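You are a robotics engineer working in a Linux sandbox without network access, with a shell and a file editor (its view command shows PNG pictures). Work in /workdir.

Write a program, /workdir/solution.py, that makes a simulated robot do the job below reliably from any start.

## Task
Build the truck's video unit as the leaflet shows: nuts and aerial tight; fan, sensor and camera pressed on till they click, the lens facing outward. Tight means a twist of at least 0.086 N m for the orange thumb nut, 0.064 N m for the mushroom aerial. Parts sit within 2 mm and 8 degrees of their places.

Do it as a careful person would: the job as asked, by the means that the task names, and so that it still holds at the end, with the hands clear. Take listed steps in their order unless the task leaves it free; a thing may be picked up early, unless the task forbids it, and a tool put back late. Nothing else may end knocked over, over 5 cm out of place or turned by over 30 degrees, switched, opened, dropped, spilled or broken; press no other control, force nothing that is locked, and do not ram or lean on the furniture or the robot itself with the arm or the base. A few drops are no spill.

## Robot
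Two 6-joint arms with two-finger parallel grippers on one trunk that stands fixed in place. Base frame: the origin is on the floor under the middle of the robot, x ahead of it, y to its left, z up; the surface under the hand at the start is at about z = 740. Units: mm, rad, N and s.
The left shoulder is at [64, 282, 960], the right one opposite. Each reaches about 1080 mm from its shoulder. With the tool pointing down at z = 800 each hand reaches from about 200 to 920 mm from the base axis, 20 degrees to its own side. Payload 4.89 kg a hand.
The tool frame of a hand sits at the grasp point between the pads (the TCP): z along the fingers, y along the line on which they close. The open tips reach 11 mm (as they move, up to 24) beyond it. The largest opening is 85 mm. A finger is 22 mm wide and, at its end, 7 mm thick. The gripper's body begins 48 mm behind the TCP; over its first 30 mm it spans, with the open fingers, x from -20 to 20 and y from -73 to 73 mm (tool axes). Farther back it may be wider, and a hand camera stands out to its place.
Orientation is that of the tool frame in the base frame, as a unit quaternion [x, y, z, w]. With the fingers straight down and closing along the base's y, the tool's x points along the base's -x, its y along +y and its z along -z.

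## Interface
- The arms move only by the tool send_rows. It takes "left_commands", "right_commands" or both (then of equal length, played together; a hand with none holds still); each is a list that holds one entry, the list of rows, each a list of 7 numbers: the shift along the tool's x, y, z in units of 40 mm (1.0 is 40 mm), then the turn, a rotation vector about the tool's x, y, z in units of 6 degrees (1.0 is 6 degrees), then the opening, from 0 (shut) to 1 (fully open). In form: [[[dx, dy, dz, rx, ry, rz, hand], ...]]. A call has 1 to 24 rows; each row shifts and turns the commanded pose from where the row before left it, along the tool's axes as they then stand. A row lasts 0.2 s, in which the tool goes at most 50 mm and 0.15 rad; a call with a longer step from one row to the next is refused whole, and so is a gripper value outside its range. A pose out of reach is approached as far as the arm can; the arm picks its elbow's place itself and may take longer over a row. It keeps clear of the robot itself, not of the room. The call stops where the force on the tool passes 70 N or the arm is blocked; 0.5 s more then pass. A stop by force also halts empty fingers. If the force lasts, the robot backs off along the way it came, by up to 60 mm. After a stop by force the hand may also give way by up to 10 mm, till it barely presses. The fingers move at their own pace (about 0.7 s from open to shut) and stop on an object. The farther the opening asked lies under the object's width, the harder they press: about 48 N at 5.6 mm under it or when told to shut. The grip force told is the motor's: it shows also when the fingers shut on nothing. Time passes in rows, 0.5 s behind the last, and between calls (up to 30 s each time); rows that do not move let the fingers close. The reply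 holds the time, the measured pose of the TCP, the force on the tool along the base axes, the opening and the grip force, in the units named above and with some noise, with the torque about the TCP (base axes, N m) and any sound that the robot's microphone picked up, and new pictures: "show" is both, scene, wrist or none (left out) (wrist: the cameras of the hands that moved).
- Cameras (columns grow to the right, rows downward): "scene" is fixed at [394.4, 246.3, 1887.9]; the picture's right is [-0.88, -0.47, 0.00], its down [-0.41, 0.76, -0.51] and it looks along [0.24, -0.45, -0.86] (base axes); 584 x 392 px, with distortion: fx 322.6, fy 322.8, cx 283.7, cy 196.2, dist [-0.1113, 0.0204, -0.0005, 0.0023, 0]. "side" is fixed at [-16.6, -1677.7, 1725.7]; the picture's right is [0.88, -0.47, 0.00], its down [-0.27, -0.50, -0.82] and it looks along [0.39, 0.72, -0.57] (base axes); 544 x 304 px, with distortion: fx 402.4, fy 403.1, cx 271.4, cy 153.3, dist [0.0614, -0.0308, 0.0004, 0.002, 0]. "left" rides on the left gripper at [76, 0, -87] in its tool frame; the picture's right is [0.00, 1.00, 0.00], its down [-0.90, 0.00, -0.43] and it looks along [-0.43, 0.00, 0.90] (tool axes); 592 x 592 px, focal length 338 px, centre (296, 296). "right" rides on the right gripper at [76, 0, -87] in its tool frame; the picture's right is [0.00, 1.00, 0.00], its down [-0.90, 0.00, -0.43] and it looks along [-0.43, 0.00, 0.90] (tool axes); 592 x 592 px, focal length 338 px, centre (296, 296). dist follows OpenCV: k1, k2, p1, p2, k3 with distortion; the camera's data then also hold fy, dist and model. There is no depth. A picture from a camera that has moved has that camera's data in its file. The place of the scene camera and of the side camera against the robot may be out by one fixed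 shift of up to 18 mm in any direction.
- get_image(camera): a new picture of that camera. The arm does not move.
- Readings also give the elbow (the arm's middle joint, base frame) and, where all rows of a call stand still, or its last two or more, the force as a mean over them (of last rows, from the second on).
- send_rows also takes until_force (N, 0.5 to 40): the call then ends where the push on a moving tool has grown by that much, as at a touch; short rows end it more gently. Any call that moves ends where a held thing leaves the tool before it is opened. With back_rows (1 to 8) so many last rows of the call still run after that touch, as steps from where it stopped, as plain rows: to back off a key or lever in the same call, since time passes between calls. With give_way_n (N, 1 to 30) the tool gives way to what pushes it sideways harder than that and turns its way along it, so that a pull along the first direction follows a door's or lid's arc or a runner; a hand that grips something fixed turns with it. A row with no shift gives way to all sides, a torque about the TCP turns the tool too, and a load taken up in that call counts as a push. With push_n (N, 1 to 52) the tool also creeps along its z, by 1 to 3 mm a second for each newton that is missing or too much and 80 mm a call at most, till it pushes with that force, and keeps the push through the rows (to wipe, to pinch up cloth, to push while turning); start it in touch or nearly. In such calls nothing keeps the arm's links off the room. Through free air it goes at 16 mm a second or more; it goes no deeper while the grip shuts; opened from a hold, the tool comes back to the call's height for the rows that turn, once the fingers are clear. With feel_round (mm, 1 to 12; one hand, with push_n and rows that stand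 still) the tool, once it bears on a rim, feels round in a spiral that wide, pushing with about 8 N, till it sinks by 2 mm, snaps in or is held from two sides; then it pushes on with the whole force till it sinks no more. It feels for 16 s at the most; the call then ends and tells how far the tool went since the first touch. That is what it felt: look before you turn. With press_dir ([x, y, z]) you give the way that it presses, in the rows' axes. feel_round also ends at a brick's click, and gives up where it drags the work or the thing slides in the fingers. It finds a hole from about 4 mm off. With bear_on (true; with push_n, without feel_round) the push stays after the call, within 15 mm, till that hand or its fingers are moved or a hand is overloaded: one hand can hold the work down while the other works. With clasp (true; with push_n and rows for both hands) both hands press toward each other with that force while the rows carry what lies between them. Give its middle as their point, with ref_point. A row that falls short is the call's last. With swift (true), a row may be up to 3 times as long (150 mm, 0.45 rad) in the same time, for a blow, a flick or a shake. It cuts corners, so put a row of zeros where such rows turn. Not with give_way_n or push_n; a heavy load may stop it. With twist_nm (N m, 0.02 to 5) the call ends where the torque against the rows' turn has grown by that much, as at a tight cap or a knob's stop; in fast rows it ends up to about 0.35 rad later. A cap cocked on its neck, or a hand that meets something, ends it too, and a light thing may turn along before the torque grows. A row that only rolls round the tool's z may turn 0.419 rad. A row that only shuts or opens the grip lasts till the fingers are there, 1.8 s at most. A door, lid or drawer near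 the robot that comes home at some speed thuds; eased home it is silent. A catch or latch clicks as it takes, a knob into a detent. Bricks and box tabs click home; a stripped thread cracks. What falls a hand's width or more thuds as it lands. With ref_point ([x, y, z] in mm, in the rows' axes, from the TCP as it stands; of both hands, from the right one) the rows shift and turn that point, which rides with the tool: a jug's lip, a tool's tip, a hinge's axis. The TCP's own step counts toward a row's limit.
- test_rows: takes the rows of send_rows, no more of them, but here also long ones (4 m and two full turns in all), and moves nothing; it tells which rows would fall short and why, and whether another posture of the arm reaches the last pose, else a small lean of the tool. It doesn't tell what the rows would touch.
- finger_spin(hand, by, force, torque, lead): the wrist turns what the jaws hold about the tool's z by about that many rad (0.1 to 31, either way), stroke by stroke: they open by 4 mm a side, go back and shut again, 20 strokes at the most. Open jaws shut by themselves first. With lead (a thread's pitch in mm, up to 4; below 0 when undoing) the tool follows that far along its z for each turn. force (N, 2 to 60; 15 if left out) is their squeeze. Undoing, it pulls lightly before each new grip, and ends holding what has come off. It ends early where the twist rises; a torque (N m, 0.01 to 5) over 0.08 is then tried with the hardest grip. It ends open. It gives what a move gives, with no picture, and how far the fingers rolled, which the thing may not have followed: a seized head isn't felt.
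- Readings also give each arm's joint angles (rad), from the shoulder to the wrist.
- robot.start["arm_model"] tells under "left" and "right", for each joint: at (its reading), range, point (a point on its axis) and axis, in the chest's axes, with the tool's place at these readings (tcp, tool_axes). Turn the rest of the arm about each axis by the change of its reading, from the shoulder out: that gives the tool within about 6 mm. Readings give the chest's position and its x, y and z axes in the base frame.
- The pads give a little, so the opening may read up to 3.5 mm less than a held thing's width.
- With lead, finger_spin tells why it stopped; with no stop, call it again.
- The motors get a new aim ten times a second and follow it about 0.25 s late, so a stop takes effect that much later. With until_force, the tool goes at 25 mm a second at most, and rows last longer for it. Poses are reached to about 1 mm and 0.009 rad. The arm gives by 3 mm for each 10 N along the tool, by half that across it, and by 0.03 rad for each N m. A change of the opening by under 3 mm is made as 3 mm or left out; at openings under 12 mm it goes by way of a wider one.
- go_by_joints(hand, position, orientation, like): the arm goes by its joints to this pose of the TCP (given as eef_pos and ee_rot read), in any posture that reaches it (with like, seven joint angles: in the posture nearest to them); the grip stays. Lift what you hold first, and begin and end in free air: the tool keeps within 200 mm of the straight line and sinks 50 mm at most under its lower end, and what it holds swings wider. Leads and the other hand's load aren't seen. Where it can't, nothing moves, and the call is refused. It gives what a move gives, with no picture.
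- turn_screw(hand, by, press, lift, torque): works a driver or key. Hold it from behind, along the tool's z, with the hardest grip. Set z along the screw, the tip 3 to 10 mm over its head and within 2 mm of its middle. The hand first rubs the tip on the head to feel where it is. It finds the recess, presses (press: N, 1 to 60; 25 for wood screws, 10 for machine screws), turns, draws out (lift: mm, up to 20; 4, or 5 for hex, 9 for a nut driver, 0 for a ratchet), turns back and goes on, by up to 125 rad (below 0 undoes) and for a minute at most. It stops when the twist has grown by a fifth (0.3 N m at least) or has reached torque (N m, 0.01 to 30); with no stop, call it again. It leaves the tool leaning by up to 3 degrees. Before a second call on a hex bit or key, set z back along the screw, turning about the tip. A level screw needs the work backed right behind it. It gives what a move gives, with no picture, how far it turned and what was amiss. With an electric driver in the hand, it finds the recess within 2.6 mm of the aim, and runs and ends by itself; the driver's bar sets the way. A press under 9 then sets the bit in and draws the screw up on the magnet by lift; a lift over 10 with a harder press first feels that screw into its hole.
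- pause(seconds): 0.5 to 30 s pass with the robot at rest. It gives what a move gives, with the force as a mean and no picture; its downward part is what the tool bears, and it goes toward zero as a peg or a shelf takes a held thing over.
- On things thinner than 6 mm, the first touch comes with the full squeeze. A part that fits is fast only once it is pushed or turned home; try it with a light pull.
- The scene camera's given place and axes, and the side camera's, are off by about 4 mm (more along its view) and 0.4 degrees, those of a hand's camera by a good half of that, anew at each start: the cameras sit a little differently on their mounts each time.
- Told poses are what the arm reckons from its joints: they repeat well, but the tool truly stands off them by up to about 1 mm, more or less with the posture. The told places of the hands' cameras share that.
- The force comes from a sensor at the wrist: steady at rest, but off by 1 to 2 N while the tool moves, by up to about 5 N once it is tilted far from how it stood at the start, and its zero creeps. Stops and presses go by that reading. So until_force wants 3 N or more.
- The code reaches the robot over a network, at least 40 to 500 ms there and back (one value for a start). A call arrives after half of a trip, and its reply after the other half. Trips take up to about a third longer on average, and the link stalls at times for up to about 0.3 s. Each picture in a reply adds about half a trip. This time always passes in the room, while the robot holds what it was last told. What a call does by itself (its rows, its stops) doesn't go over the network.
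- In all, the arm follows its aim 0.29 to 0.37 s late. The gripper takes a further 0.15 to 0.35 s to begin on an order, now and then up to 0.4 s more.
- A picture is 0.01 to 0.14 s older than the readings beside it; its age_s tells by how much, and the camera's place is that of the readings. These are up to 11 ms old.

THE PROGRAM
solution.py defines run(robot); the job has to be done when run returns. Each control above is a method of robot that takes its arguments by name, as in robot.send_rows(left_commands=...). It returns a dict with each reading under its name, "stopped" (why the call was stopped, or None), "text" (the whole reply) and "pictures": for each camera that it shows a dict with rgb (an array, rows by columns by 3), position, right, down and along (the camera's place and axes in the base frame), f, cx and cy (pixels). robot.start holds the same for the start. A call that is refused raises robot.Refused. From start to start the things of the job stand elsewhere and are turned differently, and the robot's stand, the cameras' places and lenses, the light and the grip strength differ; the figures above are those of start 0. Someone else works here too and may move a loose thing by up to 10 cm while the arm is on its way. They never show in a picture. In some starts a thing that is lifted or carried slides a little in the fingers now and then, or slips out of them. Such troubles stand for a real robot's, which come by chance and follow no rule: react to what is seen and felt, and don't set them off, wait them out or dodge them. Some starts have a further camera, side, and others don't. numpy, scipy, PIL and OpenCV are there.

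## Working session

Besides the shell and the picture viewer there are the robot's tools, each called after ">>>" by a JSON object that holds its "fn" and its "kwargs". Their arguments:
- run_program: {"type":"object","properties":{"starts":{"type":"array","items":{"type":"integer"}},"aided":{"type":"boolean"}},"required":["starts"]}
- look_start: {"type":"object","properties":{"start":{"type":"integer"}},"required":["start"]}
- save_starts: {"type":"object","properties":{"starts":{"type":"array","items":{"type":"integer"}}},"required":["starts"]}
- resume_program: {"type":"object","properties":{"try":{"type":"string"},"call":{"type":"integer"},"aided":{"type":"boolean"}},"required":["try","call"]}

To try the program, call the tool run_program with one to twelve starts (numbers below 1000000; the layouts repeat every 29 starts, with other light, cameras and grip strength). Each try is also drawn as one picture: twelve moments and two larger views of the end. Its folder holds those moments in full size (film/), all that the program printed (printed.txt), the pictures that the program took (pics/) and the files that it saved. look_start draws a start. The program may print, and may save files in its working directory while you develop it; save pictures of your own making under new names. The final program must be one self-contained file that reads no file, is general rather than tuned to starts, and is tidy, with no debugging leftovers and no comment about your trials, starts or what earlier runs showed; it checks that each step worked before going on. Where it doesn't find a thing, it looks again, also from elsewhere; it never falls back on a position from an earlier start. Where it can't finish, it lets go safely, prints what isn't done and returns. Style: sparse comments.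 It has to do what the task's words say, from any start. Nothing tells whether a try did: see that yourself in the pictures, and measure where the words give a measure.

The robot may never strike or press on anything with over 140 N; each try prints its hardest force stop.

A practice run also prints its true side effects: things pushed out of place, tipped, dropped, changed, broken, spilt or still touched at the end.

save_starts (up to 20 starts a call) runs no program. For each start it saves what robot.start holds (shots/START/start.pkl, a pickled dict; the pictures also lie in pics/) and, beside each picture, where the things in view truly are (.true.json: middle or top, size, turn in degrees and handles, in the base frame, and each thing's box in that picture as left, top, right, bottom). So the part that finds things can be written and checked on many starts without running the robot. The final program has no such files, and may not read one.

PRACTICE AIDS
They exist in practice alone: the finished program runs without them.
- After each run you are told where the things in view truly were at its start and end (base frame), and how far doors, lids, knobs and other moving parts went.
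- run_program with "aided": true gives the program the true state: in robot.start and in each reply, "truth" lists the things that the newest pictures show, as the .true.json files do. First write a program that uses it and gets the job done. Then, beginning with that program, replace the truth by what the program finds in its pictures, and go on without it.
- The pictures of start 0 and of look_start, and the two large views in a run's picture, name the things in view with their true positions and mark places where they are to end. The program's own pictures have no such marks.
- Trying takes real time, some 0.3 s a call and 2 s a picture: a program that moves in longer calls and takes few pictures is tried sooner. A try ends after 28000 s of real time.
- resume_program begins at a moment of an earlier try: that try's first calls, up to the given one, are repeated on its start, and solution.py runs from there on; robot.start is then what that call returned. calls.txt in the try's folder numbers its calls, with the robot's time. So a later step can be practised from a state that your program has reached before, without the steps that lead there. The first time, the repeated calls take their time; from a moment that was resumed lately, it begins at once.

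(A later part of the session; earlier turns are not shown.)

View /workdir/v/a.png

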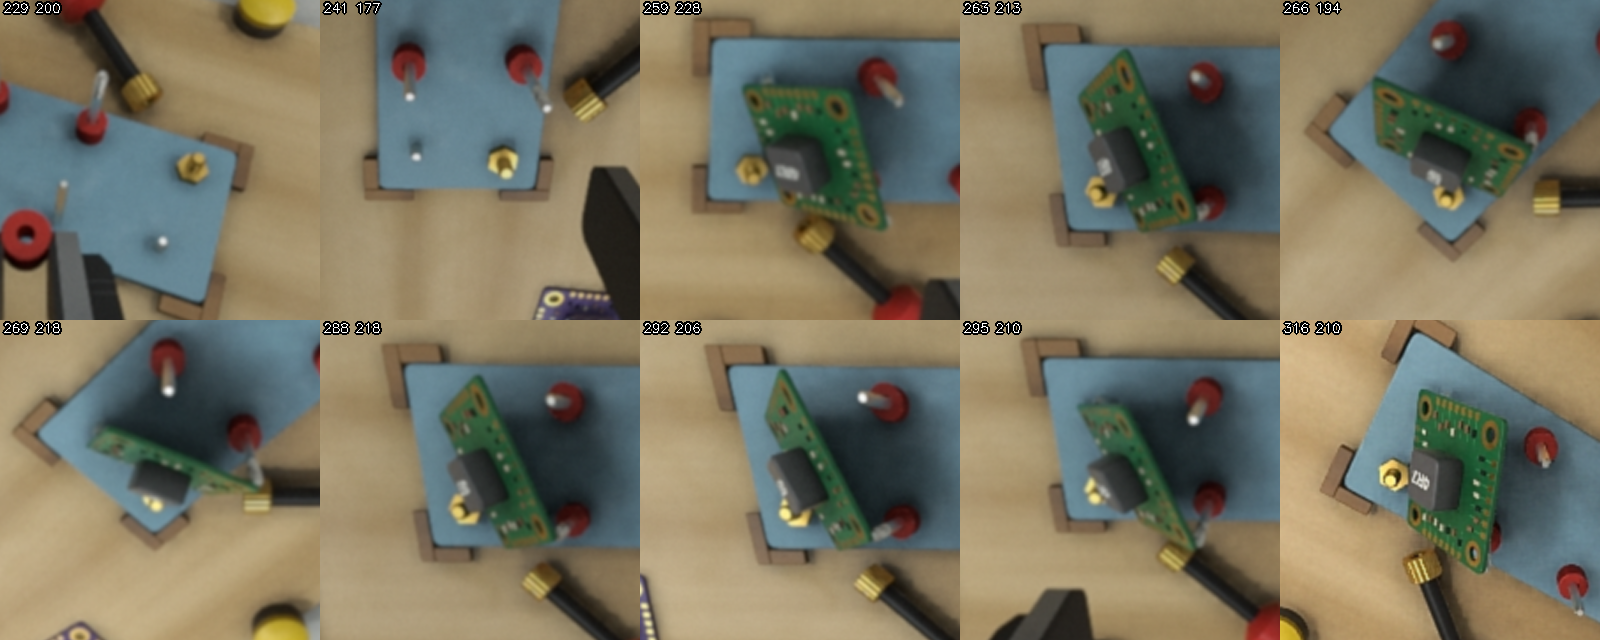

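```bash
cd /workdir && sed -n 95,300p p1_vision.py
```

```text
    flat = np.vstack([corner + [sx * (lx / 2 - r), sy * (ly / 2 - r), 0] for sx in (-1, 1) for sy in (-1, 1)])
    flat = flat[cv2.convexHull(flat[:, :2].astype(np.float32), returnPoints=False)[:, 0]]
    return np.vstack([flat + z * EZ for z in zs])


def tip_z(opening):
    """How far the finger tips reach beyond the TCP."""
    return np.sqrt(57.5 ** 2 - (opening / 2 - 5.5) ** 2) - 33.2


def hand_hulls(opening):
    w, t = opening / 2, tip_z(opening)
    elbow = 62 + .13 * opening
    finger = [box((-11, 11), (w, w + 7), (t - 38, t)),
              box((-8, 8), (w + 5, w + 12.5), (t - 40, t - 6)),
              np.vstack([box((-15, 15), (w, w + 13), [t - 36]), box((-19, 19), (.3 * w, 24), [-80])]),
              np.vstack([box((-14, 14), (w + 5, w + 29), [t - 42]), box((-19, 19), (24, elbow), (-57 - .25 * opening, -80))])]
    return finger + [h * [1, -1, 1] for h in finger] + [box((-19, 19), (-40, 40), (-46, -80))]


# ---------------------------------------------------------------- the parts, each from convex pieces, origin under its middle

Piece = namedtuple('Piece', 'points colour facing', defaults=[None])
STUDS = [(-20, -20), (20, 20), (-20, 20), (20, -20)]


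def bores(r, *zs):
    return [Piece(ring(r, z), 'hole', EZ if z else -EZ) for z in zs]


def circuit(colour, block, top):
    eyes = [Piece(ring(4.5, 2, x, y), 'gold', EZ) for x, y in STUDS]
    return [Piece(slab(52, 52, 3, 0, 2), colour), Piece(box((-block, block), (-block, block), (2, top)), None)] + eyes


def camera_pieces():
    def forward(points):
        return points[:, [2, 1, 0]] * [-1, 1, 1] + 18 * EZ

    body = box((-10, 10), (-12, 12), (0, 28))
    faces = [Piece(body[(body - 14 * EZ) @ n > 0], 'crease', n) for n in (EZ, -EZ, EY, -EY)]
    holes = [Piece(ring(2.3, 0, 0, y), 'hole', -EZ) for y in (-6, 6)]
    return [Piece(body, 'white'), Piece(forward(lathe((6.75, 10), (6.75, 19.5))), 'jet'), Piece(forward(ring(4.8, 19.5)), 'crease', -EX)] + faces + holes


SHAPES = {
    'grommet': [Piece(lathe((5.75, 0), (5.75, 10)), 'red')] + bores(2.15, 0, 10),
    'standoff': [Piece(lathe((5, 0), (5, 14)), 'brass')] + bores(2.2, 0, 14),
    'nut': [Piece(lathe((8, 3), (8, 20)), 'orange'), Piece(lathe((5.25, 0), (5.25, 3)), 'orange')] + bores(2.2, 0, 20),
    'aerial': [Piece(lathe((7, 48), (11, 51.5), (11, 63.5), (7.5, 67)), 'red'), Piece(lathe((4, 10), (4, 48)), 'black'),
               Piece(lathe((7, 0), (7, 10)), 'brass')],
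    'green board': circuit('green', 9, 13),
    'purple board': circuit('purple', 12, 12),
    'fan': [Piece(lathe((16, 0), (16, 11)), 'dark'), Piece(ring(14.35, 11), 'hole', EZ), Piece(ring(6.1, 11), 'crease', EZ)],
    'sensor': [Piece(lathe((12, 8), (12, 10), (11.3, 11.4), (9.2, 12.6), (6, 13.5), (2.5, 14)), 'brass'),
               Piece(lathe((12, 0), (12, 8)), 'black')],
    'camera': camera_pieces(),
    'plate': [Piece(slab(*PLATE[:2], 4, 0), 'blue', EZ)],
}
WHITE_CHIPS = {
    'green board': [(-17.5, -4), (-18.4, 0), (0, -16.2), (0, 18), (4, 18), (12, 18.2), (18, -12), (16.7, -8), (16.4, 12)],
    'purple board': [(-19, -4), (-18.4, 0), (-17.6, 4), (-19.3, 8), (-18.2, 12), (-12, -18.7), (0, -18), (12, -18.5),
                     (-4, 19), (0, 18.2), (4, 17.8), (8, 17.6), (16.7, 4)],
}
HEIGHT = {kind: max(p.points[:, 2].max() for p in pieces) for kind, pieces in SHAPES.items()}


class Part:
    def __init__(self, kind, pose, score=0.):
        self.kind, self.pose, self.score, self.flat = kind, pose, score, False

    @property
    def middle(self):
        return self.pose(EZ * HEIGHT[self.kind] / 2)

    @property
    def axis(self):
        return self.pose.R[:, 2]

    def hulls(self):
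        return [self.pose(p.points) for p in SHAPES[self.kind] if p.facing is None]

    def lowest(self):
        return min(h[:, 2].min() for h in self.hulls())

    def highest(self):
        return max(h[:, 2].max() for h in self.hulls())

    def overlaps(self, other):
        if self.kind == other.kind:
            return np.linalg.norm(self.middle - other.middle) < .8 * np.ptp(SHAPES[self.kind][0].points[:, 0])
        return any(np.linalg.norm(self.middle - h.mean(0)) < 6 for h in other.hulls())

    def within(self, frame):
        return Part(self.kind, frame * self.pose, self.score)


# ---------------------------------------------------------------- pictures

COLOURS = ['red', 'orange', 'brass', 'green', 'purple', 'blue', 'black', 'dark', 'jet', 'white', 'wood']
GLARE = 240  # brass that mirrors a lamp is at least this bright, whatever its hue


def tones(rgb, wood):
    """Two log colour ratios and the log brightness, each against the wooden board."""
    r, g, b = np.moveaxis(np.log(np.maximum(rgb, 0) + np.float32(4)), -1, 0)
    return r - g - wood[0], g - b - wood[1], g - wood[2]


def likeness(colour, a, b, light):
    least = np.minimum
    margin = {
        'red': lambda: least(a - .4, .6 * (a - .25) - b),
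        'orange': lambda: least(least(a - .16 - .13 * b, .5 * (b - .45 * (a - .05))), a - .2),
        'brass': lambda: least(least(.6 * (b - .2 + np.clip(light - .3, 0, .3)), .2 + .14 * b - a), a + .2),
        'gold': lambda: least(a + .22, b + .25),
        'green': lambda: least(-.3 - a, b + .22),
        'purple': lambda: least(-.52 - b, a + .22),
        'blue': lambda: least(least(-.25 - a, -.22 - b), .3 * (light + 1.3)),
        'black': lambda: least(.3 * (-.75 - light), .2 - np.maximum(abs(a + .1), .7 * abs(b + .25))),
        'dark': lambda: .3 * (-.65 - light),
        'jet': lambda: .3 * (-1.25 - light - np.maximum(a, 0)),
        'white': lambda: least(.3 * (light + .9), .14 - np.maximum(abs(a + .13), abs(b + .25))),
        'wood': lambda: least(.11 - abs(a - .02), .16 - abs(b - .02)),
    }[colour]()
    return np.clip(.5 + 8 * margin, 0, 1)


class Eye:
    """What is known of one hand camera: its offset on its mount and the board's colour in it."""

    def __init__(self):
        self.offset = np.zeros(6)
        self.wood = np.float32([.18, .36, 4.85])


class View:
    def __init__(self, picture, eye, tool, opening):
        self.rgb = cv2.GaussianBlur(np.asarray(picture['rgb']), (0, 0), .6)
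        self.eye, self.tool, self.opening, self.f = eye, tool, opening, picture['f']
        self.centre = np.array([picture['cx'], picture['cy']]) - .5
        self.told = Pose(nearest_rotation(np.c_[picture['right'], picture['down'], picture['along']]), picture['position'])
        self.bits = None
        self.aim()

    def aim(self):
        self.pose = self.told * Pose(rot(self.eye.offset[3:]), self.eye.offset[:3])
        hidden = self.cover([self.tool(h) for h in hand_hulls(self.opening)], 2)
        hidden[:3] = hidden[-3:] = hidden[:, :3] = hidden[:, -3:] = 1
        self.hidden = hidden

    def project(self, points):
        d = (points - self.pose.t) @ self.pose.R
        return self.centre + self.f * d[..., :2] / np.maximum(d[..., 2:], 5)

    def depth(self, point):
        return (point - self.pose.t) @ self.pose.R[:, 2]

    def at_height(self, pixels, z):
        p = (np.asarray(pixels, float) - self.centre) / self.f
        ray = np.concatenate([p, np.ones_like(p[..., :1])], -1) @ self.pose.R.T
        return self.pose.t + ray * ((z - self.pose.t[2]) / np.minimum(ray[..., 2:], -1e-3))

    def cover(self, hulls, grow=0):
        mask = np.zeros(self.rgb.shape[:2], np.uint8)
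        for h in hulls:
            cv2.fillConvexPoly(mask, cv2.convexHull(np.int32(np.round(self.project(h) * 8))), 1, shift=3)
        return cv2.dilate(mask, np.ones((2 * grow + 1,) * 2, np.uint8))

    def sees(self, pixels, hidden=None):
        p = np.clip(np.round(pixels).astype(int), 0, np.array(self.hidden.shape[::-1]) - 1)
        return (self.hidden if hidden is None else hidden)[p[..., 1], p[..., 0]] == 0

    def share(self, colour, points, glare=256):
        """The share of the points in sight that fall on that colour, or on a glare of that brightness."""
        pixels = self.project(points)
        where = tuple(np.round(pixels[self.sees(pixels)]).astype(int).T[::-1])
        return (self.mask(colour, where) | (self.rgb[where].max(-1) >= glare)).sum() / max(len(where[0]), 1)

    def sample(self, pixels):
        p = np.float32(pixels)
        return np.float32(cv2.remap(self.rgb, p[..., 0], p[..., 1], cv2.INTER_CUBIC, borderMode=cv2.BORDER_REPLICATE))

    def mask(self, colour, where=np.s_[:]):
        if self.bits is None:
            all_tones = tones(np.float32(self.rgb), self.eye.wood)
            self.bits = sum(np.uint16(likeness(c, *all_tones) > .5) << i for i, c in enumerate(COLOURS))
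        return self.bits[where] & (1 << COLOURS.index(colour)) > 0

    def rate(self, points, normals):
        """Pixels moved along the normals for each millimetre that the points move."""
        d = (points - self.pose.t) @ self.pose.R
        return (np.c_[normals, -(normals * d[:, :2]).sum(1) / d[:, 2]] * (self.f / d[:, 2:])) @ self.pose.R.T


# ---------------------------------------------------------------- fitting shapes to edges

def in_front(piece, other, eye):
    between = piece.points.mean(0) - other.points.mean(0)
    k = np.argmax(abs(between))
    return np.sign(between[k]) * eye[k] > (np.sign(between[k]) * piece.points[:, k]).min()


def outline(pieces, pose, view, hidden=None):
    """Yields each piece with the points and picture normals of its visible outline."""
    eye = pose.inv()(view.pose.t)
```

```bash
cd /workdir && sed -n 300,480p p1_vision.py
```

```text
    eye = pose.inv()(view.pose.t)
    shown = []
    for piece in pieces:
        if piece.facing is not None and unit(eye - piece.points.mean(0)) @ piece.facing < .25:
            continue
        points = pose(piece.points)
        pixels = view.project(points)
        order = cv2.convexHull(np.float32(pixels), returnPoints=False)[:, 0]
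        points, pixels = points[order], pixels[order]
        edge = np.roll(pixels, -1, 0) - pixels
        length = np.hypot(*edge.T) + 1e-9
        shown.append((piece, points, pixels, length, edge[:, ::-1] * [1, -1] / length[:, None]))
    for piece, points, _, length, normals in shown:
        if piece.colour is None:
            continue
        ends = np.cumsum(length)
        count = int(np.clip(ends[-1] / 2.5, 12, 48 + ends[-1] / 12))
        s = (np.arange(count) + .5) * ends[-1] / count
        k = np.searchsorted(ends, s)
        back = ((ends[k] - s) / length[k])[:, None]
        spots = points[k] * back + points[(k + 1) % len(points)] * (1 - back)
        pixels = view.project(spots)
        keep = view.sees(pixels, hidden)
        for other, _, corners, _, sides in shown:
            if other is piece or other.facing is not None or (piece.facing is not None and other is pieces[0]):
                continue
            if other.colour == piece.colour or not in_front(piece, other, eye):
                keep &= (pixels @ sides.T - (corners * sides).sum(1)).max(1) > .8
        if keep.any():
            yield piece, spots[keep], normals[k][keep]


def edges(view, colour, spots, normals, span):
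    """How far along each normal the colour's edge lies, in pixels, and how clear it is."""
    steps = np.arange(-span - 3, span + 3.1, .5)
    rgb = view.sample(view.project(spots)[:, None] + normals[:, None] * steps[:, None])
    a, b, light = tones(rgb, view.eye.wood)
    slope = np.linalg.norm(rgb[:, 6:-4] - rgb[:, 4:-6], axis=2) / np.sqrt(rgb[:, 5:-5].mean(2) + 20)
    here, before, after = slope[:, 1:-1], slope[:, :-2], slope[:, 2:]

    def inside(v):
        return (v[:, 1:-11] + v[:, 3:-9]) / 2

    def outside(v):
        return (v[:, 9:-3] + v[:, 11:-1]) / 2

    if colour == 'hole':
        bright = np.log(rgb.max(2) + 4)
        step = np.clip((outside(bright) - inside(bright)) * 3, 0, 1)
    elif colour == 'crease':
        step = np.full(here.shape, .5)
    else:
        like = likeness(colour, a, b, light)
        own = np.maximum(like, rgb.max(2) >= GLARE) if colour == 'brass' else like
        step = inside(own) * (1 - (.3 if colour == 'white' else .9) * outside(like))
    clear = (.03 + step) * here / (here + 1) * ((here >= before) & (here > after))
    best = (clear * np.sqrt(here) * np.exp(-.5 * (steps[6:-6] / span) ** 2)).argmax(1)
    pick = np.arange(len(best)), best
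    bend = np.minimum(before[pick] - 2 * here[pick] + after[pick], -1e-6)
    return steps[6:-6][best] + np.clip(.25 * (before[pick] - after[pick]) / bend, -.3, .3), clear[pick]


def matches(kind, pose, view, span, riders=()):
    """Outline points, their picture rates, edge offsets, weights, and which of them bound a solid."""
    rows, hidden = [], view.hidden
    for part in [r.within(pose) for r in sorted(riders, key=Part.highest, reverse=True)] + [Part(kind, pose)]:
        for piece, spots, normals in outline(SHAPES[part.kind], part.pose, view, hidden):
            if riders and piece.colour in ('hole', 'gold'):
                continue
            offset, weight = edges(view, piece.colour, spots, normals, span)
            rate = view.rate(spots, normals)
            if part.kind == 'plate':
                weight *= rate[:, 2] > -.1  # where its side shows, the edge is double
            rows.append((spots, rate, offset, weight, np.full(len(spots), piece.colour not in ('hole', 'crease', 'gold'))))
        if riders:
            hidden = hidden | view.cover(part.hulls(), 2)
    return [np.concatenate(c) for c in zip(*rows)]


def fit(kind, pose, views, shift=(8, 8, 4), turn=(25, 25, 25), axes=np.eye(3), spans=(6, 4, 3, 2, 2), riders=()):
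    """Draws a shape onto its edges in the views; shift (mm) and turn (degrees) say how freely along the given axes."""
    frame = np.kron(np.eye(2), axes)
    prior = np.zeros((7, 7))
    prior[:6, :6] = frame @ np.diag(1 / np.r_[shift, np.radians(turn)] ** 2) @ frame.T
    prior[6, 6] = 1 / .15 ** 2
    part, total = Part(kind, pose), np.zeros(7)
    for span in spans:
        found = [m for m in (matches(kind, part.pose, v, span, riders) for v in views) if m]
        if not found:
            return Part(kind, pose)
        spots, rate, offset, weight, solid = (np.concatenate(c) for c in zip(*found))
        J = np.c_[rate, np.cross(spots - part.middle, rate), solid]
        offset, step = offset - solid * total[6], np.zeros(7)
        for scale in (.7 * span, .4 * span, .25 * span):
            w = weight / (1 + ((offset - J @ step) / scale) ** 2) ** 2
            step = np.linalg.solve((J.T * w) @ J + prior, (J.T * w) @ offset - prior @ total)
        total += step
        part.pose = part.pose.turned(rot(step[3:6]), part.middle).shifted(step[:3])
        part.score = (weight * np.exp(-.5 * ((offset - J @ step) / .6) ** 2)).sum() / (len(weight) + 8)
    return part


# ---------------------------------------------------------------- finding the parts

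# the colour that gives a part away, and that patch's least and greatest area (mm2)
CLUES = {
    'green board': ('green', 1000, 3600), 'purple board': ('purple', 1000, 3600), 'aerial': ('red', 220, 700),
    'fan': ('black', 500, 1700), 'sensor': ('brass', 270, 750), 'camera': ('jet', 30, 330),
    'nut': ('orange', 130, 520), 'grommet': ('red', 55, 280), 'standoff': ('brass', 35, 260),
}
SPACERS = ('grommet', 'standoff')
ROUND = SPACERS + ('nut', 'aerial')
DISCS = ('fan', 'sensor')


def patches(view, mask, z, streak=0):
    """The middle, area and long direction of each patch of a mask, as if it lay at height z; streaks that thin (mm) are cut off."""
    mask = np.uint8(mask)
    for operation, size in ((cv2.MORPH_OPEN, 3), (cv2.MORPH_CLOSE, 3), (cv2.MORPH_OPEN, int(streak * view.f / (view.pose.t[2] - z)) | 1)):
        mask = cv2.morphologyEx(mask, operation, np.ones((size, size), np.uint8))
    for contour in cv2.findContours(mask, cv2.RETR_EXTERNAL, cv2.CHAIN_APPROX_SIMPLE)[0]:
        pixels = cv2.convexHull(contour)[:, 0]
        flat = np.float32(view.at_height(pixels, z)[:, :2])
        middle, size, yaw = cv2.minAreaRect(flat)
        yield np.r_[middle, z], cv2.contourArea(flat), yaw + 90 * (size[1] > size[0])


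def guesses(kind, view, spot, yaw, level):
    """Poses in which a part resting at that level could show its telling colour at that spot of the view."""
    def put(R, anchor):
        part = Part(kind, Pose(R, -R @ np.array(anchor, float)))
        return part.pose.shifted(view.at_height(view.project(spot), level - part.lowest()))

    middle = EZ * HEIGHT[kind] / 2
    if 'board' in kind:
        return [put(about(EZ, yaw), (0, 0, 2))]
    if kind in DISCS:
        return [put(about(EZ, a) @ about(EY, lean), 1.3 * middle) for lean, a in [(0, 0)] + [(20, a) for a in range(0, 360, 45)]]
    if kind == 'camera':
        leans = [about(EY, a) for a in (-45, -22, 0, 22, 45, 68, 90, 158, 180)] + [about(EX, a) for a in (-90, -45, -22, 22, 45, 90)]
        return [put(about(EZ, a) @ lean, (-15, 0, 18)) for a in range(0, 360, 15) for lean in leans]
    if kind == 'aerial':
        return [put(about(EZ, a) @ about(EY, resting_tilt(kind)), (0, 0, 57)) for a in range(0, 360, 6)] + [put(np.eye(3), (0, 0, 60))]
    leans = [(90, a) for a in range(0, 360 if kind == 'nut' else 180, 45)] + [(55, a) for a in range(0, 360, 45) if kind == 'nut']
    return [put(about(EZ, a) @ about(EY, lean), middle) for lean, a in [(0, 0)] + leans]


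def colour_match(kind, pose, views):
    """How well the pieces' places in the views coincide with patches of their colours, from 0 to 1."""
    solids = [p for p in SHAPES[kind] if p.facing is None]
    both, either = np.zeros((2, len(solids)))
    for view in views:
        eye = pose.inv()(view.pose.t)
        pixels = [view.project(pose(p.points)) for p in solids]
        every = np.vstack(pixels)
        low = np.clip(every.min(0) - 4, 0, None).astype(int)
        window = np.s_[low[1]:max(int(every[:, 1].max()) + 5, 0), low[0]:max(int(every[:, 0].max()) + 5, 0)]
        seen = view.hidden[window] == 0
        if not seen.any():
            continue
        label = np.zeros(seen.shape, np.uint8)
        for i in sorted(range(len(solids)), key=lambda i: sum(in_front(solids[i], o, eye) for o in solids if o is not solids[i])):
            cv2.fillConvexPoly(label, cv2.convexHull(np.int32(pixels[i] - low + .5)), i + 1)
        for i, piece in enumerate(solids):
            if piece.colour:
                mine = np.isin(label, [k + 1 for k, p in enumerate(solids) if p.colour == piece.colour]) & seen
                shown = view.mask(piece.colour, window) & seen
                glare = view.rgb[window].max(2) >= GLARE if piece.colour == 'brass' else False
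                both[i] += (mine & (shown | glare)).sum()
                either[i] += (mine | shown & (piece.colour != 'white')).sum()
    return np.mean((both / np.maximum(either, 1))[[p.colour is not None for p in solids]])


def rated(part, views):
    part.score *= colour_match(part.kind, part.pose, views) ** .5
    return part


def fit_best(kind, poses, views):
    """The best of the fits that start from these poses; its score joins edges and colours."""
    if len(poses) > 20:
```

```bash
cd /workdir && sed -n 175,348p p2_arm.py
```

```text
    return grid[cell[..., 1], cell[..., 0]]


def past_leaflet(points, mount):
    """How far the points reach into the space where the leaflet may lean, behind the board."""
    up = points[..., 2] - TABLE_Z
    return np.maximum((points[..., 0] - mount.t[0] - 160 - .45 * up) * (up > 35), 0).max(-1)


class Clutter:
    """How high unknown things may stand round the work, carved down by the pictures, on a 4 mm grid."""

    def __init__(self, centre):
        self.origin, self.heights = centre[:2] - 500, np.full((250, 250), 100, np.float32)

    def carve(self, view, board, known):
        wood, green, covered = view.mask('wood'), view.rgb[..., 1], view.cover(known, 4)
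        lit = green > .6 * np.median(green[wood] if wood.any() else green)
        other = np.uint8(~(wood | view.mask('white') & lit) & (covered == 0))
        unseen = cv2.morphologyEx(other, cv2.MORPH_OPEN, np.ones((5, 5), np.uint8)) | view.hidden
        taken = np.zeros(self.heights.shape, np.uint8)
        for h in [board] + known:
            cv2.fillConvexPoly(taken, cv2.convexHull(np.int32((h[:, :2] - self.origin) * 2)), 1, shift=3)
        for up in range(0, 100, 8):
            rows, columns = np.nonzero(self.heights > up)
            pixels = view.project(np.c_[self.origin + 4 * np.c_[columns, rows], np.full(len(rows), TABLE_Z + 3 + up)])
            empty = view.sees(pixels, unseen) & (view.sees(pixels, covered) | (taken[rows, columns] > 0))
            self.heights[rows[empty], columns[empty]] = up

    def lift(self, points):
        """How far the points must rise to clear it."""
        return max((TABLE_Z + read_grid(widened(self.heights, 2), self.origin, points) - points[:, 2]).max(), 0)


class Room:
    """Heights of the known things on a millimetre grid, with the clutter round them."""

    def __init__(self, mount, hulls, clutter):
        self.mount, self.origin, self.table = mount, clutter.origin, mount.t[2] - PLATE[2] - BOARD[2]
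        heights = np.full((1000, 1000), self.table, np.float32)
        for h in sorted(hulls, key=lambda h: h[:, 2].max()):
            cv2.fillConvexPoly(heights, cv2.convexHull(np.int32((h[:, :2] - self.origin) * 8)), float(h[:, 2].max()), shift=3)
        self.heights = {reach: widened(heights, reach) for reach in (1, 2, 4, 9)}
        self.clutter = [widened(cv2.medianBlur(clutter.heights, 3), reach) for reach in (1, 4)]

    def over(self, points, reach):
        """How high the points are over the known things within that reach of them."""
        return points[..., 2] - read_grid(self.heights[reach], self.origin, points)

    def gap(self, hand, reach=1):
        return min(self.over(hand[:FINGERS], reach).min(), self.over(hand[FINGERS:], 9).min() - 2)

    def risk(self, points):
        """How far the points stray into what no picture has shown empty, or toward the leaflet."""
        up = points[..., 2] - self.table
        inside, beside = (up < read_grid(grid, self.origin, points) for grid in self.clutter)
        doubt = (inside + .4 * beside * (up > 25)) * np.interp(up, (40, 50), (1, .4))
        return 3 * np.sqrt(doubt.sum(-1)) + past_leaflet(points, self.mount) / 4


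# ---------------------------------------------------------------- grasps

# width between the pads, the closing axes, the points that the pads should cover, how low on the part the tips may go
# (None for a grip that only serves to move the part), and how unwelcome the grip is
Grip = namedtuple('Grip', 'width axes contact floor cost', defaults=[0])
Grasp = namedtuple('Grasp', 'pose grip axis cost risk')
AROUND = ring(1, 0, n=36)
SPARE = 7  # how much wider than a part the jaws open
OVER_CLUTTER = 90  # from how high the hand comes in along its fingers where unknown things stand near


def side_grip(width, low, high, floor):
    return Grip(width, AROUND, box([0], [0], np.linspace(low, high, 6)), floor, 0 if floor else 6)


def end_grip(length):
    return Grip(length, [EZ, -EZ], ring(3.5, length / 2, n=6), None, 6)


def block_grips(width, high):
    return [Grip(width, [EY, -EY], box((-6, 6), [0], (6, high)), 4), Grip(width, [EX, -EX], box([0], (-6, 6), (6, high)), 4)]


GRIPS = {
    'grommet': [side_grip(11.5, 3, 9, 1.3), end_grip(10)],
    'standoff': [side_grip(10, 5, 13, 2.5), end_grip(14)],
    'nut': [side_grip(16, 5, 19, 12.5), end_grip(20)],
    'aerial': [side_grip(22, 52, 63, 49), side_grip(8, 22, 32, None)],
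    'fan': [side_grip(32, 4, 10, 1.5)],
    'sensor': [side_grip(24, 3.5, 8, 1.3)],
    'camera': [Grip(24, [EY, -EY], box((-6, 6), [0], (12, 24)), 6), Grip(29.5, [EX, -EX], box([-4.75], (-4, 4), (14, 22)), None, 6)],
    'green board': block_grips(18, 11),
    'purple board': block_grips(24, 11),
}


def crosswise_grips(part):
    """Grips across a small part just as it lies, for where the fitting ones have no room."""
    if part.kind not in SPACERS + ('nut', 'camera'):
        return []
    middle, grips = EZ * HEIGHT[part.kind] / 2, []
    for axis in AROUND @ part.pose.R:
        along = (np.vstack(part.hulls()) - part.middle) @ part.pose.R @ axis
        grips.append(Grip(np.ptp(along), [axis], middle + axis * (along.max() + along.min()) / 2 + ring(3, 0, n=6) @ part.pose.R, None, 14))
    return grips


def tool_axes(closing, pointing):
    pointing = unit(pointing - closing * (closing @ pointing))
    return np.c_[np.cross(closing, pointing), closing, pointing]


def way_up(tool):
    """The way back along the fingers, per millimetre of height."""
    return tool.R[:, 2] / tool.R[2, 2]


def hand_frames(part, grip):
    """Yields the closing axes and the hand's rotations for that grip, and whether the hand is to stand square on the part."""
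    square = angle(part.axis, EZ) < 50 and grip.floor
    for axis in grip.axes:
        closing = part.pose.R @ axis
        if abs(closing[2]) <= .62:
            if square:
                yield axis, tool_axes(closing, -part.axis), square
            for lean in (0, 8, -8, 16, -16, 28, -28, 38, -38):
                yield axis, about(closing, lean) @ tool_axes(closing, -EZ), square


def awkwardness(part, R, aside):
    """What speaks against taking the part with the hand turned so and set aside by so much."""
    askew = angle(R[:, 2], -part.axis)
    cost = .12 * angle(R[:, 2], -EZ) + .015 * angle(R[:, 0], -EX) + .5 * abs(aside)
    if 'board' in part.kind or part.kind == 'camera':
        cost += 6 * (R[:, 0] @ part.pose.R[:, 1] > .7)  # the wrist would be at its stop over the mount
    if angle(part.axis, EZ) < 50:
        cost += 7 * (askew > 1 or aside != 0)
    elif part.kind not in ROUND:
        cost += .5 * max(askew - 55, 0) + 20 * (askew > 100 and R[:, 2] @ part.pose.R[:, 0] < -.1)  # not lens down
    elif part.kind not in SPACERS:
        cost += 6 * (R[:, 0] @ part.axis < 0)
    return cost


def plan_grasp(arm, part, room, shun):
    """The best way for this arm to take the part, or None; shun holds the grasps that have failed."""
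    best, bound = None, np.inf
    for grip in GRIPS[part.kind] + crosswise_grips(part):
        contact = part.pose(grip.contact)
        points, tip = hand_points(grip.width, grip.width + SPARE), tip_z(grip.width)
        for aside, (axis, R, square) in product((0, 5, -5, 8, -8, 11, -11), hand_frames(part, grip)):
            cost = grip.cost + awkwardness(part, R, aside)
            if cost >= bound:
                continue
            depth = (contact @ R[:, 2]).max() - contact.mean(0) @ R[:, 2] + min(.45 * grip.width + 2, 7)
            pose = Pose(R, contact.mean(0) + R @ [aside, 0, depth - tip])
            if square:
                pose = pose.shifted(R[:, 2] * min(part.pose.inv()(pose(points[:28]))[:, 2].min() - grip.floor, 0))
            for _ in range(2):
                pose = pose.shifted(way_up(pose) * max(1.1 - room.gap(pose(points)), 0))
            local, hand = pose.inv()(contact), pose(points)
            cover = np.clip(np.minimum(tip - local[:, 2], 11.5 - abs(local[:, 0])) / 2.5, 0, 1).mean()
            cover = min(cover * (2.2 if part.kind == 'nut' and angle(part.axis, EZ) < 50 else 1), 1)
            if cover < .3 or min(room.gap(hand + way_up(pose) * up) for up in (0, 10, 22, 45)) < .5:
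                continue
            risk = room.risk(hand)
            cost += 25 * (1 - cover) - .6 * min(room.gap(hand, 4), 0) + (1 + len(shun)) * (1.6 * risk - .5 * min(room.gap(hand, 2), 0))
            for failed in filter(None, shun):
                alike = np.linalg.norm(pose.t - failed.pose.t) < 3 and angle(R[:, 2], failed.pose.R[:, 2]) < 5
                cost += (R[:, 1] @ failed.pose.R[:, 1]) ** 4 * (4 + 10 * alike)
            ups = (0, OVER_CLUTTER if risk > .5 else 25)
            if cost < bound and all(arm.solve(pose.shifted(way_up(pose) * up)) is not None for up in ups):
                best, bound = Grasp(pose, grip, axis, cost, risk), cost
    return best
```

```bash
cd /workdir && cat x_hard.py && cat dev.py
```

```text
def _skip(self, index): pass
Job.build = _skip
def extra(job):
    def far(p):
        x, y, _ = p.middle - job.mount.t
        return max(abs(x) - 112, abs(y) - 250)
    for kind in [p.kind for p in sorted(job.loose, key=far, reverse=True) if far(p) > -15][:4]:
        job.retries = 0
        def act():
            if job.held: job.put_aside()
            c = [p for p in job.loose if p.kind == kind]
            if c: job.shift(max(c, key=far))
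        try: job.persist(act)
        except Trouble: pass
    job.persist(job.withdraw)


# ======== DEV ONLY ========
import pickle, time, traceback, sys, os
np.set_printoptions(precision=2, suppress=True, linewidth=200)
LOG = None
def log(*a):
    print(*a, file=LOG, flush=True)
def fmt(x):
    if isinstance(x, Pose): return 'P(%.1f %.1f %.1f|z%s h%.0f)' % (*x.t, np.round(x.R[:, 2], 2), heading(x.R[:, 0]))
    if isinstance(x, Part): return '<%s %.1f %.1f %.1f ax%s s%.2f low%.1f>' % (x.kind, *x.middle, np.round(x.axis, 2), x.score, x.lowest())
    if isinstance(x, Grasp): return 'G(%s w%g cost%.1f risk%.1f)' % (fmt(x.pose), x.grip.width, x.cost, x.risk)
    if isinstance(x, Step): return 'Step%s' % (tuple(x),)
    if isinstance(x, (list, tuple)): return '[' + ', '.join(fmt(y) for y in x[:20]) + ']'
    if isinstance(x, (float, np.floating)): return '%.2f' % x
    if isinstance(x, (View, Room, Arm)): return type(x).__name__
    if isinstance(x, np.ndarray): return str(x).replace('\n', '')
    return str(x)
class Proxy:
    def __init__(s, r): s.r = r; s.start = r.start; s.Refused = r.Refused; s.n = BASE; s.truth = []; s.t = 0
    def __getattr__(s, name):
        def call(**k):
            o = getattr(s.r, name)(**k); s.n += 1; s.t = o.get('t', s.t)
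            if s.t > CAP: raise KeyboardInterrupt('time cap')
            if 'truth' in o and name == 'get_image': s.truth = o['truth']
            side = k.get('hand') or k.get('camera') or ('left' if 'left_commands' in k else 'right' if 'right_commands' in k else JOB.arm.side if JOB.arm else 'right')
            if name == 'get_image':
                log('      #%d picture %s' % (s.n, side))
                PICS.append(dict(n=s.n, side=side, pic={a: b for a, b in o['pictures'][side].items() if a != 'rgb'}, truth=o.get('truth'), tool=(JOB.arm.pose.R, JOB.arm.pose.t), w=JOB.arm.opening,
                                 eye=(JOB.arm.eye.offset, JOB.arm.eye.wood), held=JOB.held and (JOB.held.kind, JOB.held.pose.R, JOB.held.pose.t), mount=JOB.mount and (JOB.mount.R, JOB.mount.t.copy()), ctx=list(STACK), placed=[(p.kind, p.pose.R, p.pose.t.copy()) for p in JOB.placed]))
            elif name != 'pause':
                kk = {a: (len(b[0]) if 'commands' in a else b) for a, b in k.items() if a != 'press_dir'}
                extra = [l for l in o['text'].split('\n') if not l.startswith(('left_', 'right_', 't:', 'chest')) and l.strip() and 'joints allow' not in l]
                log('      #%d t%.1f %s %s -> %s F%s w%.1f %s' % (s.n, s.t, '' if name == 'send_rows' else name, ' '.join('%s=%s' % (a.replace('_commands', ''), b) for a, b in kk.items()), o[side + '_eef_pos'], o[side + '_contact_force'], o[side + '_opening'], ('T%s ' % o[side + '_ft_torque'] if name != 'send_rows' or 'push_n' in k else '') + ' | '.join(extra).replace('the force on the tool changed by as much as was asked; the commanded pose now lies on the row\'s line, as far along as the tool got','TOUCH').replace(' (left hand)','')[:600]))
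            return o
        return call
STACK = []; PICS = []; BASE = 0; JOB = None
def trace(owner, name, after=None):
    f = getattr(owner, name) if isinstance(owner, type) else owner[name]
    def g(*a, **k):
        if name == 'install': checkpoint(a[0].done)
        log(' ' * len(STACK) + '>', name, fmt([x for x in a if not isinstance(x, (RealJob, Arm, Room, View))]) if name != 'note' else '')
        STACK.append(name)
        try: r = f(*a, **k)
        except Trouble as e:
            if not hasattr(e, 'told'): log('!!! TROUBLE', e); e.told = 1
            raise
        finally: STACK.pop()
        x = after(a[0], r) if after else '' if r is None else fmt(r)
        if x: log(' ' * len(STACK) + '<', name, x)
        return r
    setattr(owner, name, g) if isinstance(owner, type) else owner.__setitem__(name, g)
def near_truth(job, p):
    T = [t for t in job.robot.truth if p.kind.split()[0] in t['name']]
    if not T: return ''
    t = min(T, key=lambda t: np.linalg.norm(p.middle - t['centre']))
    return ' truth %s tilt %s yaw %s' % (t['centre'], t['tilt'], t['yaw'])
CLASSES = ('Pose', 'Part', 'Arm', 'Eye', 'Clutter')
def checkpoint(index):
    import zlib
    def enc(x):
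        if type(x).__name__ in CLASSES: return {'__c': type(x).__name__, 'id': id(x), 'd': enc({k: v for k, v in x.__dict__.items() if k != 'robot'})}
        if isinstance(x, (Grasp, Grip, Step)): return {'__t': type(x).__name__, 'v': enc(list(x))}
        if isinstance(x, dict): return {k: enc(v) for k, v in x.items()}
        if isinstance(x, (list, tuple)): return [enc(v) for v in x]
        return x
    open('ck_%d.z' % JOB.robot.n, 'wb').write(zlib.compress(pickle.dumps(enc(dict(JOB.__dict__, robot=None, index=index))), 1))
    pickle.dump(PICS, open('pics.pkl', 'wb'))
    log('CHECKPOINT call', JOB.robot.n, 'step', index, 't%.0f' % JOB.robot.t, 'cpu %.0f' % time.process_time())
def restore(path, robot):
    import zlib
    seen = {}
    def dec(x):
        if isinstance(x, dict) and '__t' in x: return globals()[x['__t']](*dec(x['v']))
        if isinstance(x, dict) and '__c' in x:
            if x['id'] not in seen:
                seen[x['id']] = o = object.__new__(globals()[x['__c']]); o.__dict__ = dec(x['d'])
            return seen[x['id']]
        if isinstance(x, dict): return {k: dec(v) for k, v in x.items()}
        if isinstance(x, list): return [dec(v) for v in x]
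        return x
    job = object.__new__(Job); job.__dict__ = dec(pickle.loads(zlib.decompress(open(path, 'rb').read())))
    job.robot = robot
    for a in job.arms.values(): a.robot = robot
    return job
for n in 'install fetch take slant set_down put_aside free_place seat_for thread_on height inspect search recover get_bearings press tighten confirm find_mount_again fallen_on_mount withdraw shift'.split():
    if hasattr(Job, n): trace(Job, n)
trace(Job, 'locate', lambda j, r: fmt(r) + near_truth(j, r))
trace(Job, 'note')
trace(Job, 'sits')
trace(Job, 'check_hold', lambda j, r: fmt(j.held))
trace(Job, 'close_on', lambda j, r: fmt(j.held))
trace(Job, 'check_mount', lambda j, r: fmt(j.mount) + ' yaw %.2f %s' % (heading(j.mount.R[:, 0]), r))
trace(globals(), 'plan_grasp')
real_run, RealJob = run, Job
def run(robot):
    global LOG, JOB, BASE, Job
    LOG = open('log.txt', 'w')
    if RESUME: BASE = int(RESUME.split('ck_')[1][:-2])
    p = Proxy(robot)
    try:
        if RESUME:
            JOB = restore(RESUME, p)
            del JOB.steps[STOP:]
            JOB.build()
            JOB.withdraw()
        else:
            JOB = RealJob(p); Job = lambda r: JOB
            del JOB.steps[STOP:]
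            real_run(p)
            if 'extra' in globals(): extra(JOB)
    except BaseException:
        log(traceback.format_exc()); print(traceback.format_exc()[-300:])
    pickle.dump(PICS, open('pics.pkl', 'wb'))
    print('placed', len(JOB.placed), 't %.0f' % p.t, 'cpu %.0f' % time.process_time())
```

```bash
cd /workdir && sed -n 1,172p p2_arm.py
```

```text
# ---------------------------------------------------------------- the arms

PITCH = .5


class Trouble(Exception):
    """A step went wrong in a way that a fresh look may mend."""


class Arm:
    def __init__(self, robot, side):
        self.robot, self.side, self.sign, self.eye = robot, side, 1 if side == 'left' else -1, Eye()
        model = robot.start['arm_model'][side]
        chest = Pose(np.transpose(robot.start['chest axes']), robot.start['chest position'])
        self.used = np.any(model['axis'], axis=1)
        self.zero, self.limits = np.array(model['at'])[self.used], np.array(model['range'])[self.used]
        self.pivots, self.axes = chest(model['point'])[self.used], (model['axis'] @ chest.R.T)[self.used]
        self.tool_at_zero = chest * Pose(nearest_rotation(np.transpose(model['tool_axes'])), model['tcp'])
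        self.spin = np.sign(self.axes[5] @ self.tool_at_zero.R[:, 2])
        self.snaps = self.holds = 0
        self.read(robot.start)
        self.aim, self.grip = self.pose, min(self.opening, 85)

    def read(self, reply):
        def value(name):
            return np.array(reply[f'{self.side}_{name}'], float)

        self.pose = Pose(Rotation.from_quat(value('ee_rot')).as_matrix(), value('eef_pos'))
        self.opening, self.force, self.joints = float(value('opening')), value('contact_force'), value('joint angles')[self.used]
        self.snaps += any(line.startswith('heard') and 'snap' in line for line in reply['text'].splitlines())
        return reply

    def forward(self, joints):
        link, pivots, axes = Pose(np.eye(3), np.zeros(3)), [], []
        for pivot, axis, turn in zip(self.pivots, self.axes, joints - self.zero):
            pivots.append(link(pivot))
            axes.append(link.R @ axis)
            R = rot(unit(axis) * turn)
            link = link * Pose(R, pivot - R @ pivot)
        return link * self.tool_at_zero, np.array(pivots), np.array(axes)

    def solve(self, pose):
        """Joint angles for the pose in the present posture, with some room to the limits and the table, or None."""
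        joints = self.zero.copy()
        joints[5] += self.spin * np.radians(heading(self.tool_at_zero.R.T @ pose.R[:, 0]))
        stretched = 0
        for _ in range(25):
            tool, pivots, axes = self.forward(joints)
            error = np.r_[pose.t - tool.t, 300 * rotvec(pose.R @ tool.R.T)]
            if np.linalg.norm(error) < .5:
                joints[5] = (joints[5] + np.pi) % (2 * np.pi) - np.pi
                room = np.minimum(joints - self.limits[:, 0], self.limits[:, 1] - joints)
                return joints if room.min() > .12 and room[5] > .25 and pivots[:, 2].min() > TABLE_Z + 100 else None
            J = np.vstack([np.cross(axes, tool.t - pivots).T, 300 * axes.T])
            step = np.linalg.solve(J.T @ J + 20 * np.eye(6), J.T @ error)
            joints += step * min(1, .5 / abs(step).max())
            stretched += joints[2] < .1
            joints[2] = max(joints[2], .1)
            if stretched > 2:
                return None

    def within_reach(self, pose):
        """The pose, drawn toward the shoulder as far as needed."""
        inward = unit((self.pivots[0] - pose.t) * [1, 1, 0])
        return next((p for p in (pose.shifted(inward * d) for d in range(0, 200, 8)) if self.solve(p) is not None), pose)

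    def rows(self, target, pace):
        start = self.aim
        tilt = rotvec(swing(start.R[:, 2], target.R[:, 2]))
        roll = np.radians(heading(start.R.T @ rot(-tilt) @ target.R[:, 0]))
        if abs(roll) > .1 and (goal := self.solve(target)) is not None:
            roll += 2 * np.pi * np.round((self.spin * (goal[5] - self.joints[5]) - roll) / (2 * np.pi))
        way = target.t - start.t
        count = int(np.ceil(max(np.linalg.norm(way) / pace, (np.linalg.norm(tilt) + abs(roll)) / .145, 1)))
        turns = [rot(tilt * s) @ start.R @ rot(EZ * roll * s) for s in np.linspace(0, 1, count + 1)]
        return [np.r_[a.T @ way / count / 40, rotvec(a.T @ b) / np.radians(6), self.grip / 85].tolist() for a, b in zip(turns, turns[1:])]

    def send(self, rows, **options):
        """Plays the rows and tells why they were stopped, if they were."""
        stopped = self.read(self.robot.send_rows(**{f'{self.side}_commands': [rows]}, **options))['stopped']
        if stopped:
            self.aim = self.pose
        if self.holds and (self.opening < self.holds - 4.5 or 'left the tool' in str(stopped)):
            self.holds, self.aim = 0, self.pose
            raise Trouble('the part slipped out of the fingers')
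        return stopped

    def move(self, target, opening=None, pace=45, until=None):
        """Goes straight to the target; with until (N) it may end at a touch, and tells whether it did."""
        self.grip = self.grip if opening is None else min(opening, 85)
        for _ in range(2):
            rows = self.rows(target, pace)
            for i in range(0, len(rows), 24):
                if stopped := self.send(rows[i:i + 24], **({'until_force': until} if until else {})):
                    if until:
                        return True
                    raise Trouble(f'the {self.side} arm was stopped: {stopped}')
            self.aim = target
            short = np.linalg.norm(self.pose.t - target.t) + 100 * np.linalg.norm(rotvec(self.pose.R @ target.R.T))
            if until or short < 5:
                return False
            if np.linalg.norm(self.force) > 12:
                break
            self.aim = self.pose
        raise Trouble(f'the {self.side} arm fell short')

    def lower(self, depth, until, pace=3):
        return self.move(self.aim.shifted(-EZ * depth), pace=pace, until=until)

    def rise(self, height):
        self.move(self.aim.shifted(EZ * height), pace=20)

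    def settle(self, target, point=np.zeros(3), within=.5):
        """Goes to the target and trims until that point of the tool is in its place."""
        self.move(target)
        for _ in range(5):
            miss = target(point) - self.pose(point)
            if np.hypot(*miss[:2]) < within and abs(miss[2]) < 1.2:
                break
            self.send(self.rows(self.aim.shifted(.6 * miss), 45))
            self.aim = self.aim.shifted(.6 * miss)

    def push(self, force, rows=6, roll=0, **options):
        """Presses straight down, rolling by that much (rad) in each row."""
        row = [0, 0, 0, 0, 0, roll / np.radians(6), self.grip / 85]
        stopped = self.send([row] * rows, push_n=force, press_dir=(self.pose.R.T @ -EZ).tolist(), **options)
        if not stopped:
            self.aim = self.pose.shifted(-EZ * .46 * np.clip(self.force[2], 0, force))  # the aim stays where the arm's give left it
        return stopped

    def jaws(self, opening):
        self.grip, self.holds = min(opening, 85), 0
        self.send([[0.] * 6 + [self.grip / 85]])

    def twirl(self, by, torque):
        reply = self.read(self.robot.finger_spin(hand=self.side, by=by, force=30, torque=torque, lead=PITCH))
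        self.aim, self.grip = self.pose, self.opening
        return reply

    def upward_force(self):
        self.read(self.robot.pause(seconds=.5))
        return self.force[2]

    def look(self):
        self.read(self.robot.pause(seconds=.5))
        return View(self.robot.get_image(camera=self.side)['pictures'][self.side], self.eye, self.pose, self.opening)


# ---------------------------------------------------------------- room for the hand

def hand_points(shut, opened):
    """Points on the hand's outside while it closes from one opening to the other: FINGERS on the fingers, then the rest."""
    w, far, t, elbow = shut / 2 + .5, opened / 2, tip_z(shut), 62 + .13 * opened
    finger = np.vstack([box(np.linspace(-11, 11, 7), np.linspace(w, far + 7, 4), [t]),
                        box((-11, 11), (w, far + 7), t - np.arange(4, 33, 4)), box((-8, 0, 8), [far + 12.5], t - np.arange(6, 33, 5))])
    link = [box((-17, 0, 17), [y], [z]) for y, z in np.linspace((far + 30, t - 40), (elbow, -57), 4)]
    rest = np.vstack([box((-15, 0, 15), far + np.array([2, 15]), [t - 40]), box((-19, 19), np.linspace(7, elbow - 8, 4), (-48, -62)),
                      box((-56, -42, 56, 70, 84), (7, 20), [-80]), box((-56, 94), (7, 20), (-92, -104, -116))] + link)
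    mirror = [1, -1, 1]
    return np.vstack([finger, finger * mirror, rest, rest * mirror, ring(38, -80, n=12), ring(50, -170, n=8), ring(90, -250, n=8)])


FINGERS = 2 * (28 + 32 + 18)


def widened(heights, radius):
    return cv2.dilate(heights, cv2.getStructuringElement(cv2.MORPH_ELLIPSE, (2 * radius + 1,) * 2))


def read_grid(grid, origin, points):
```

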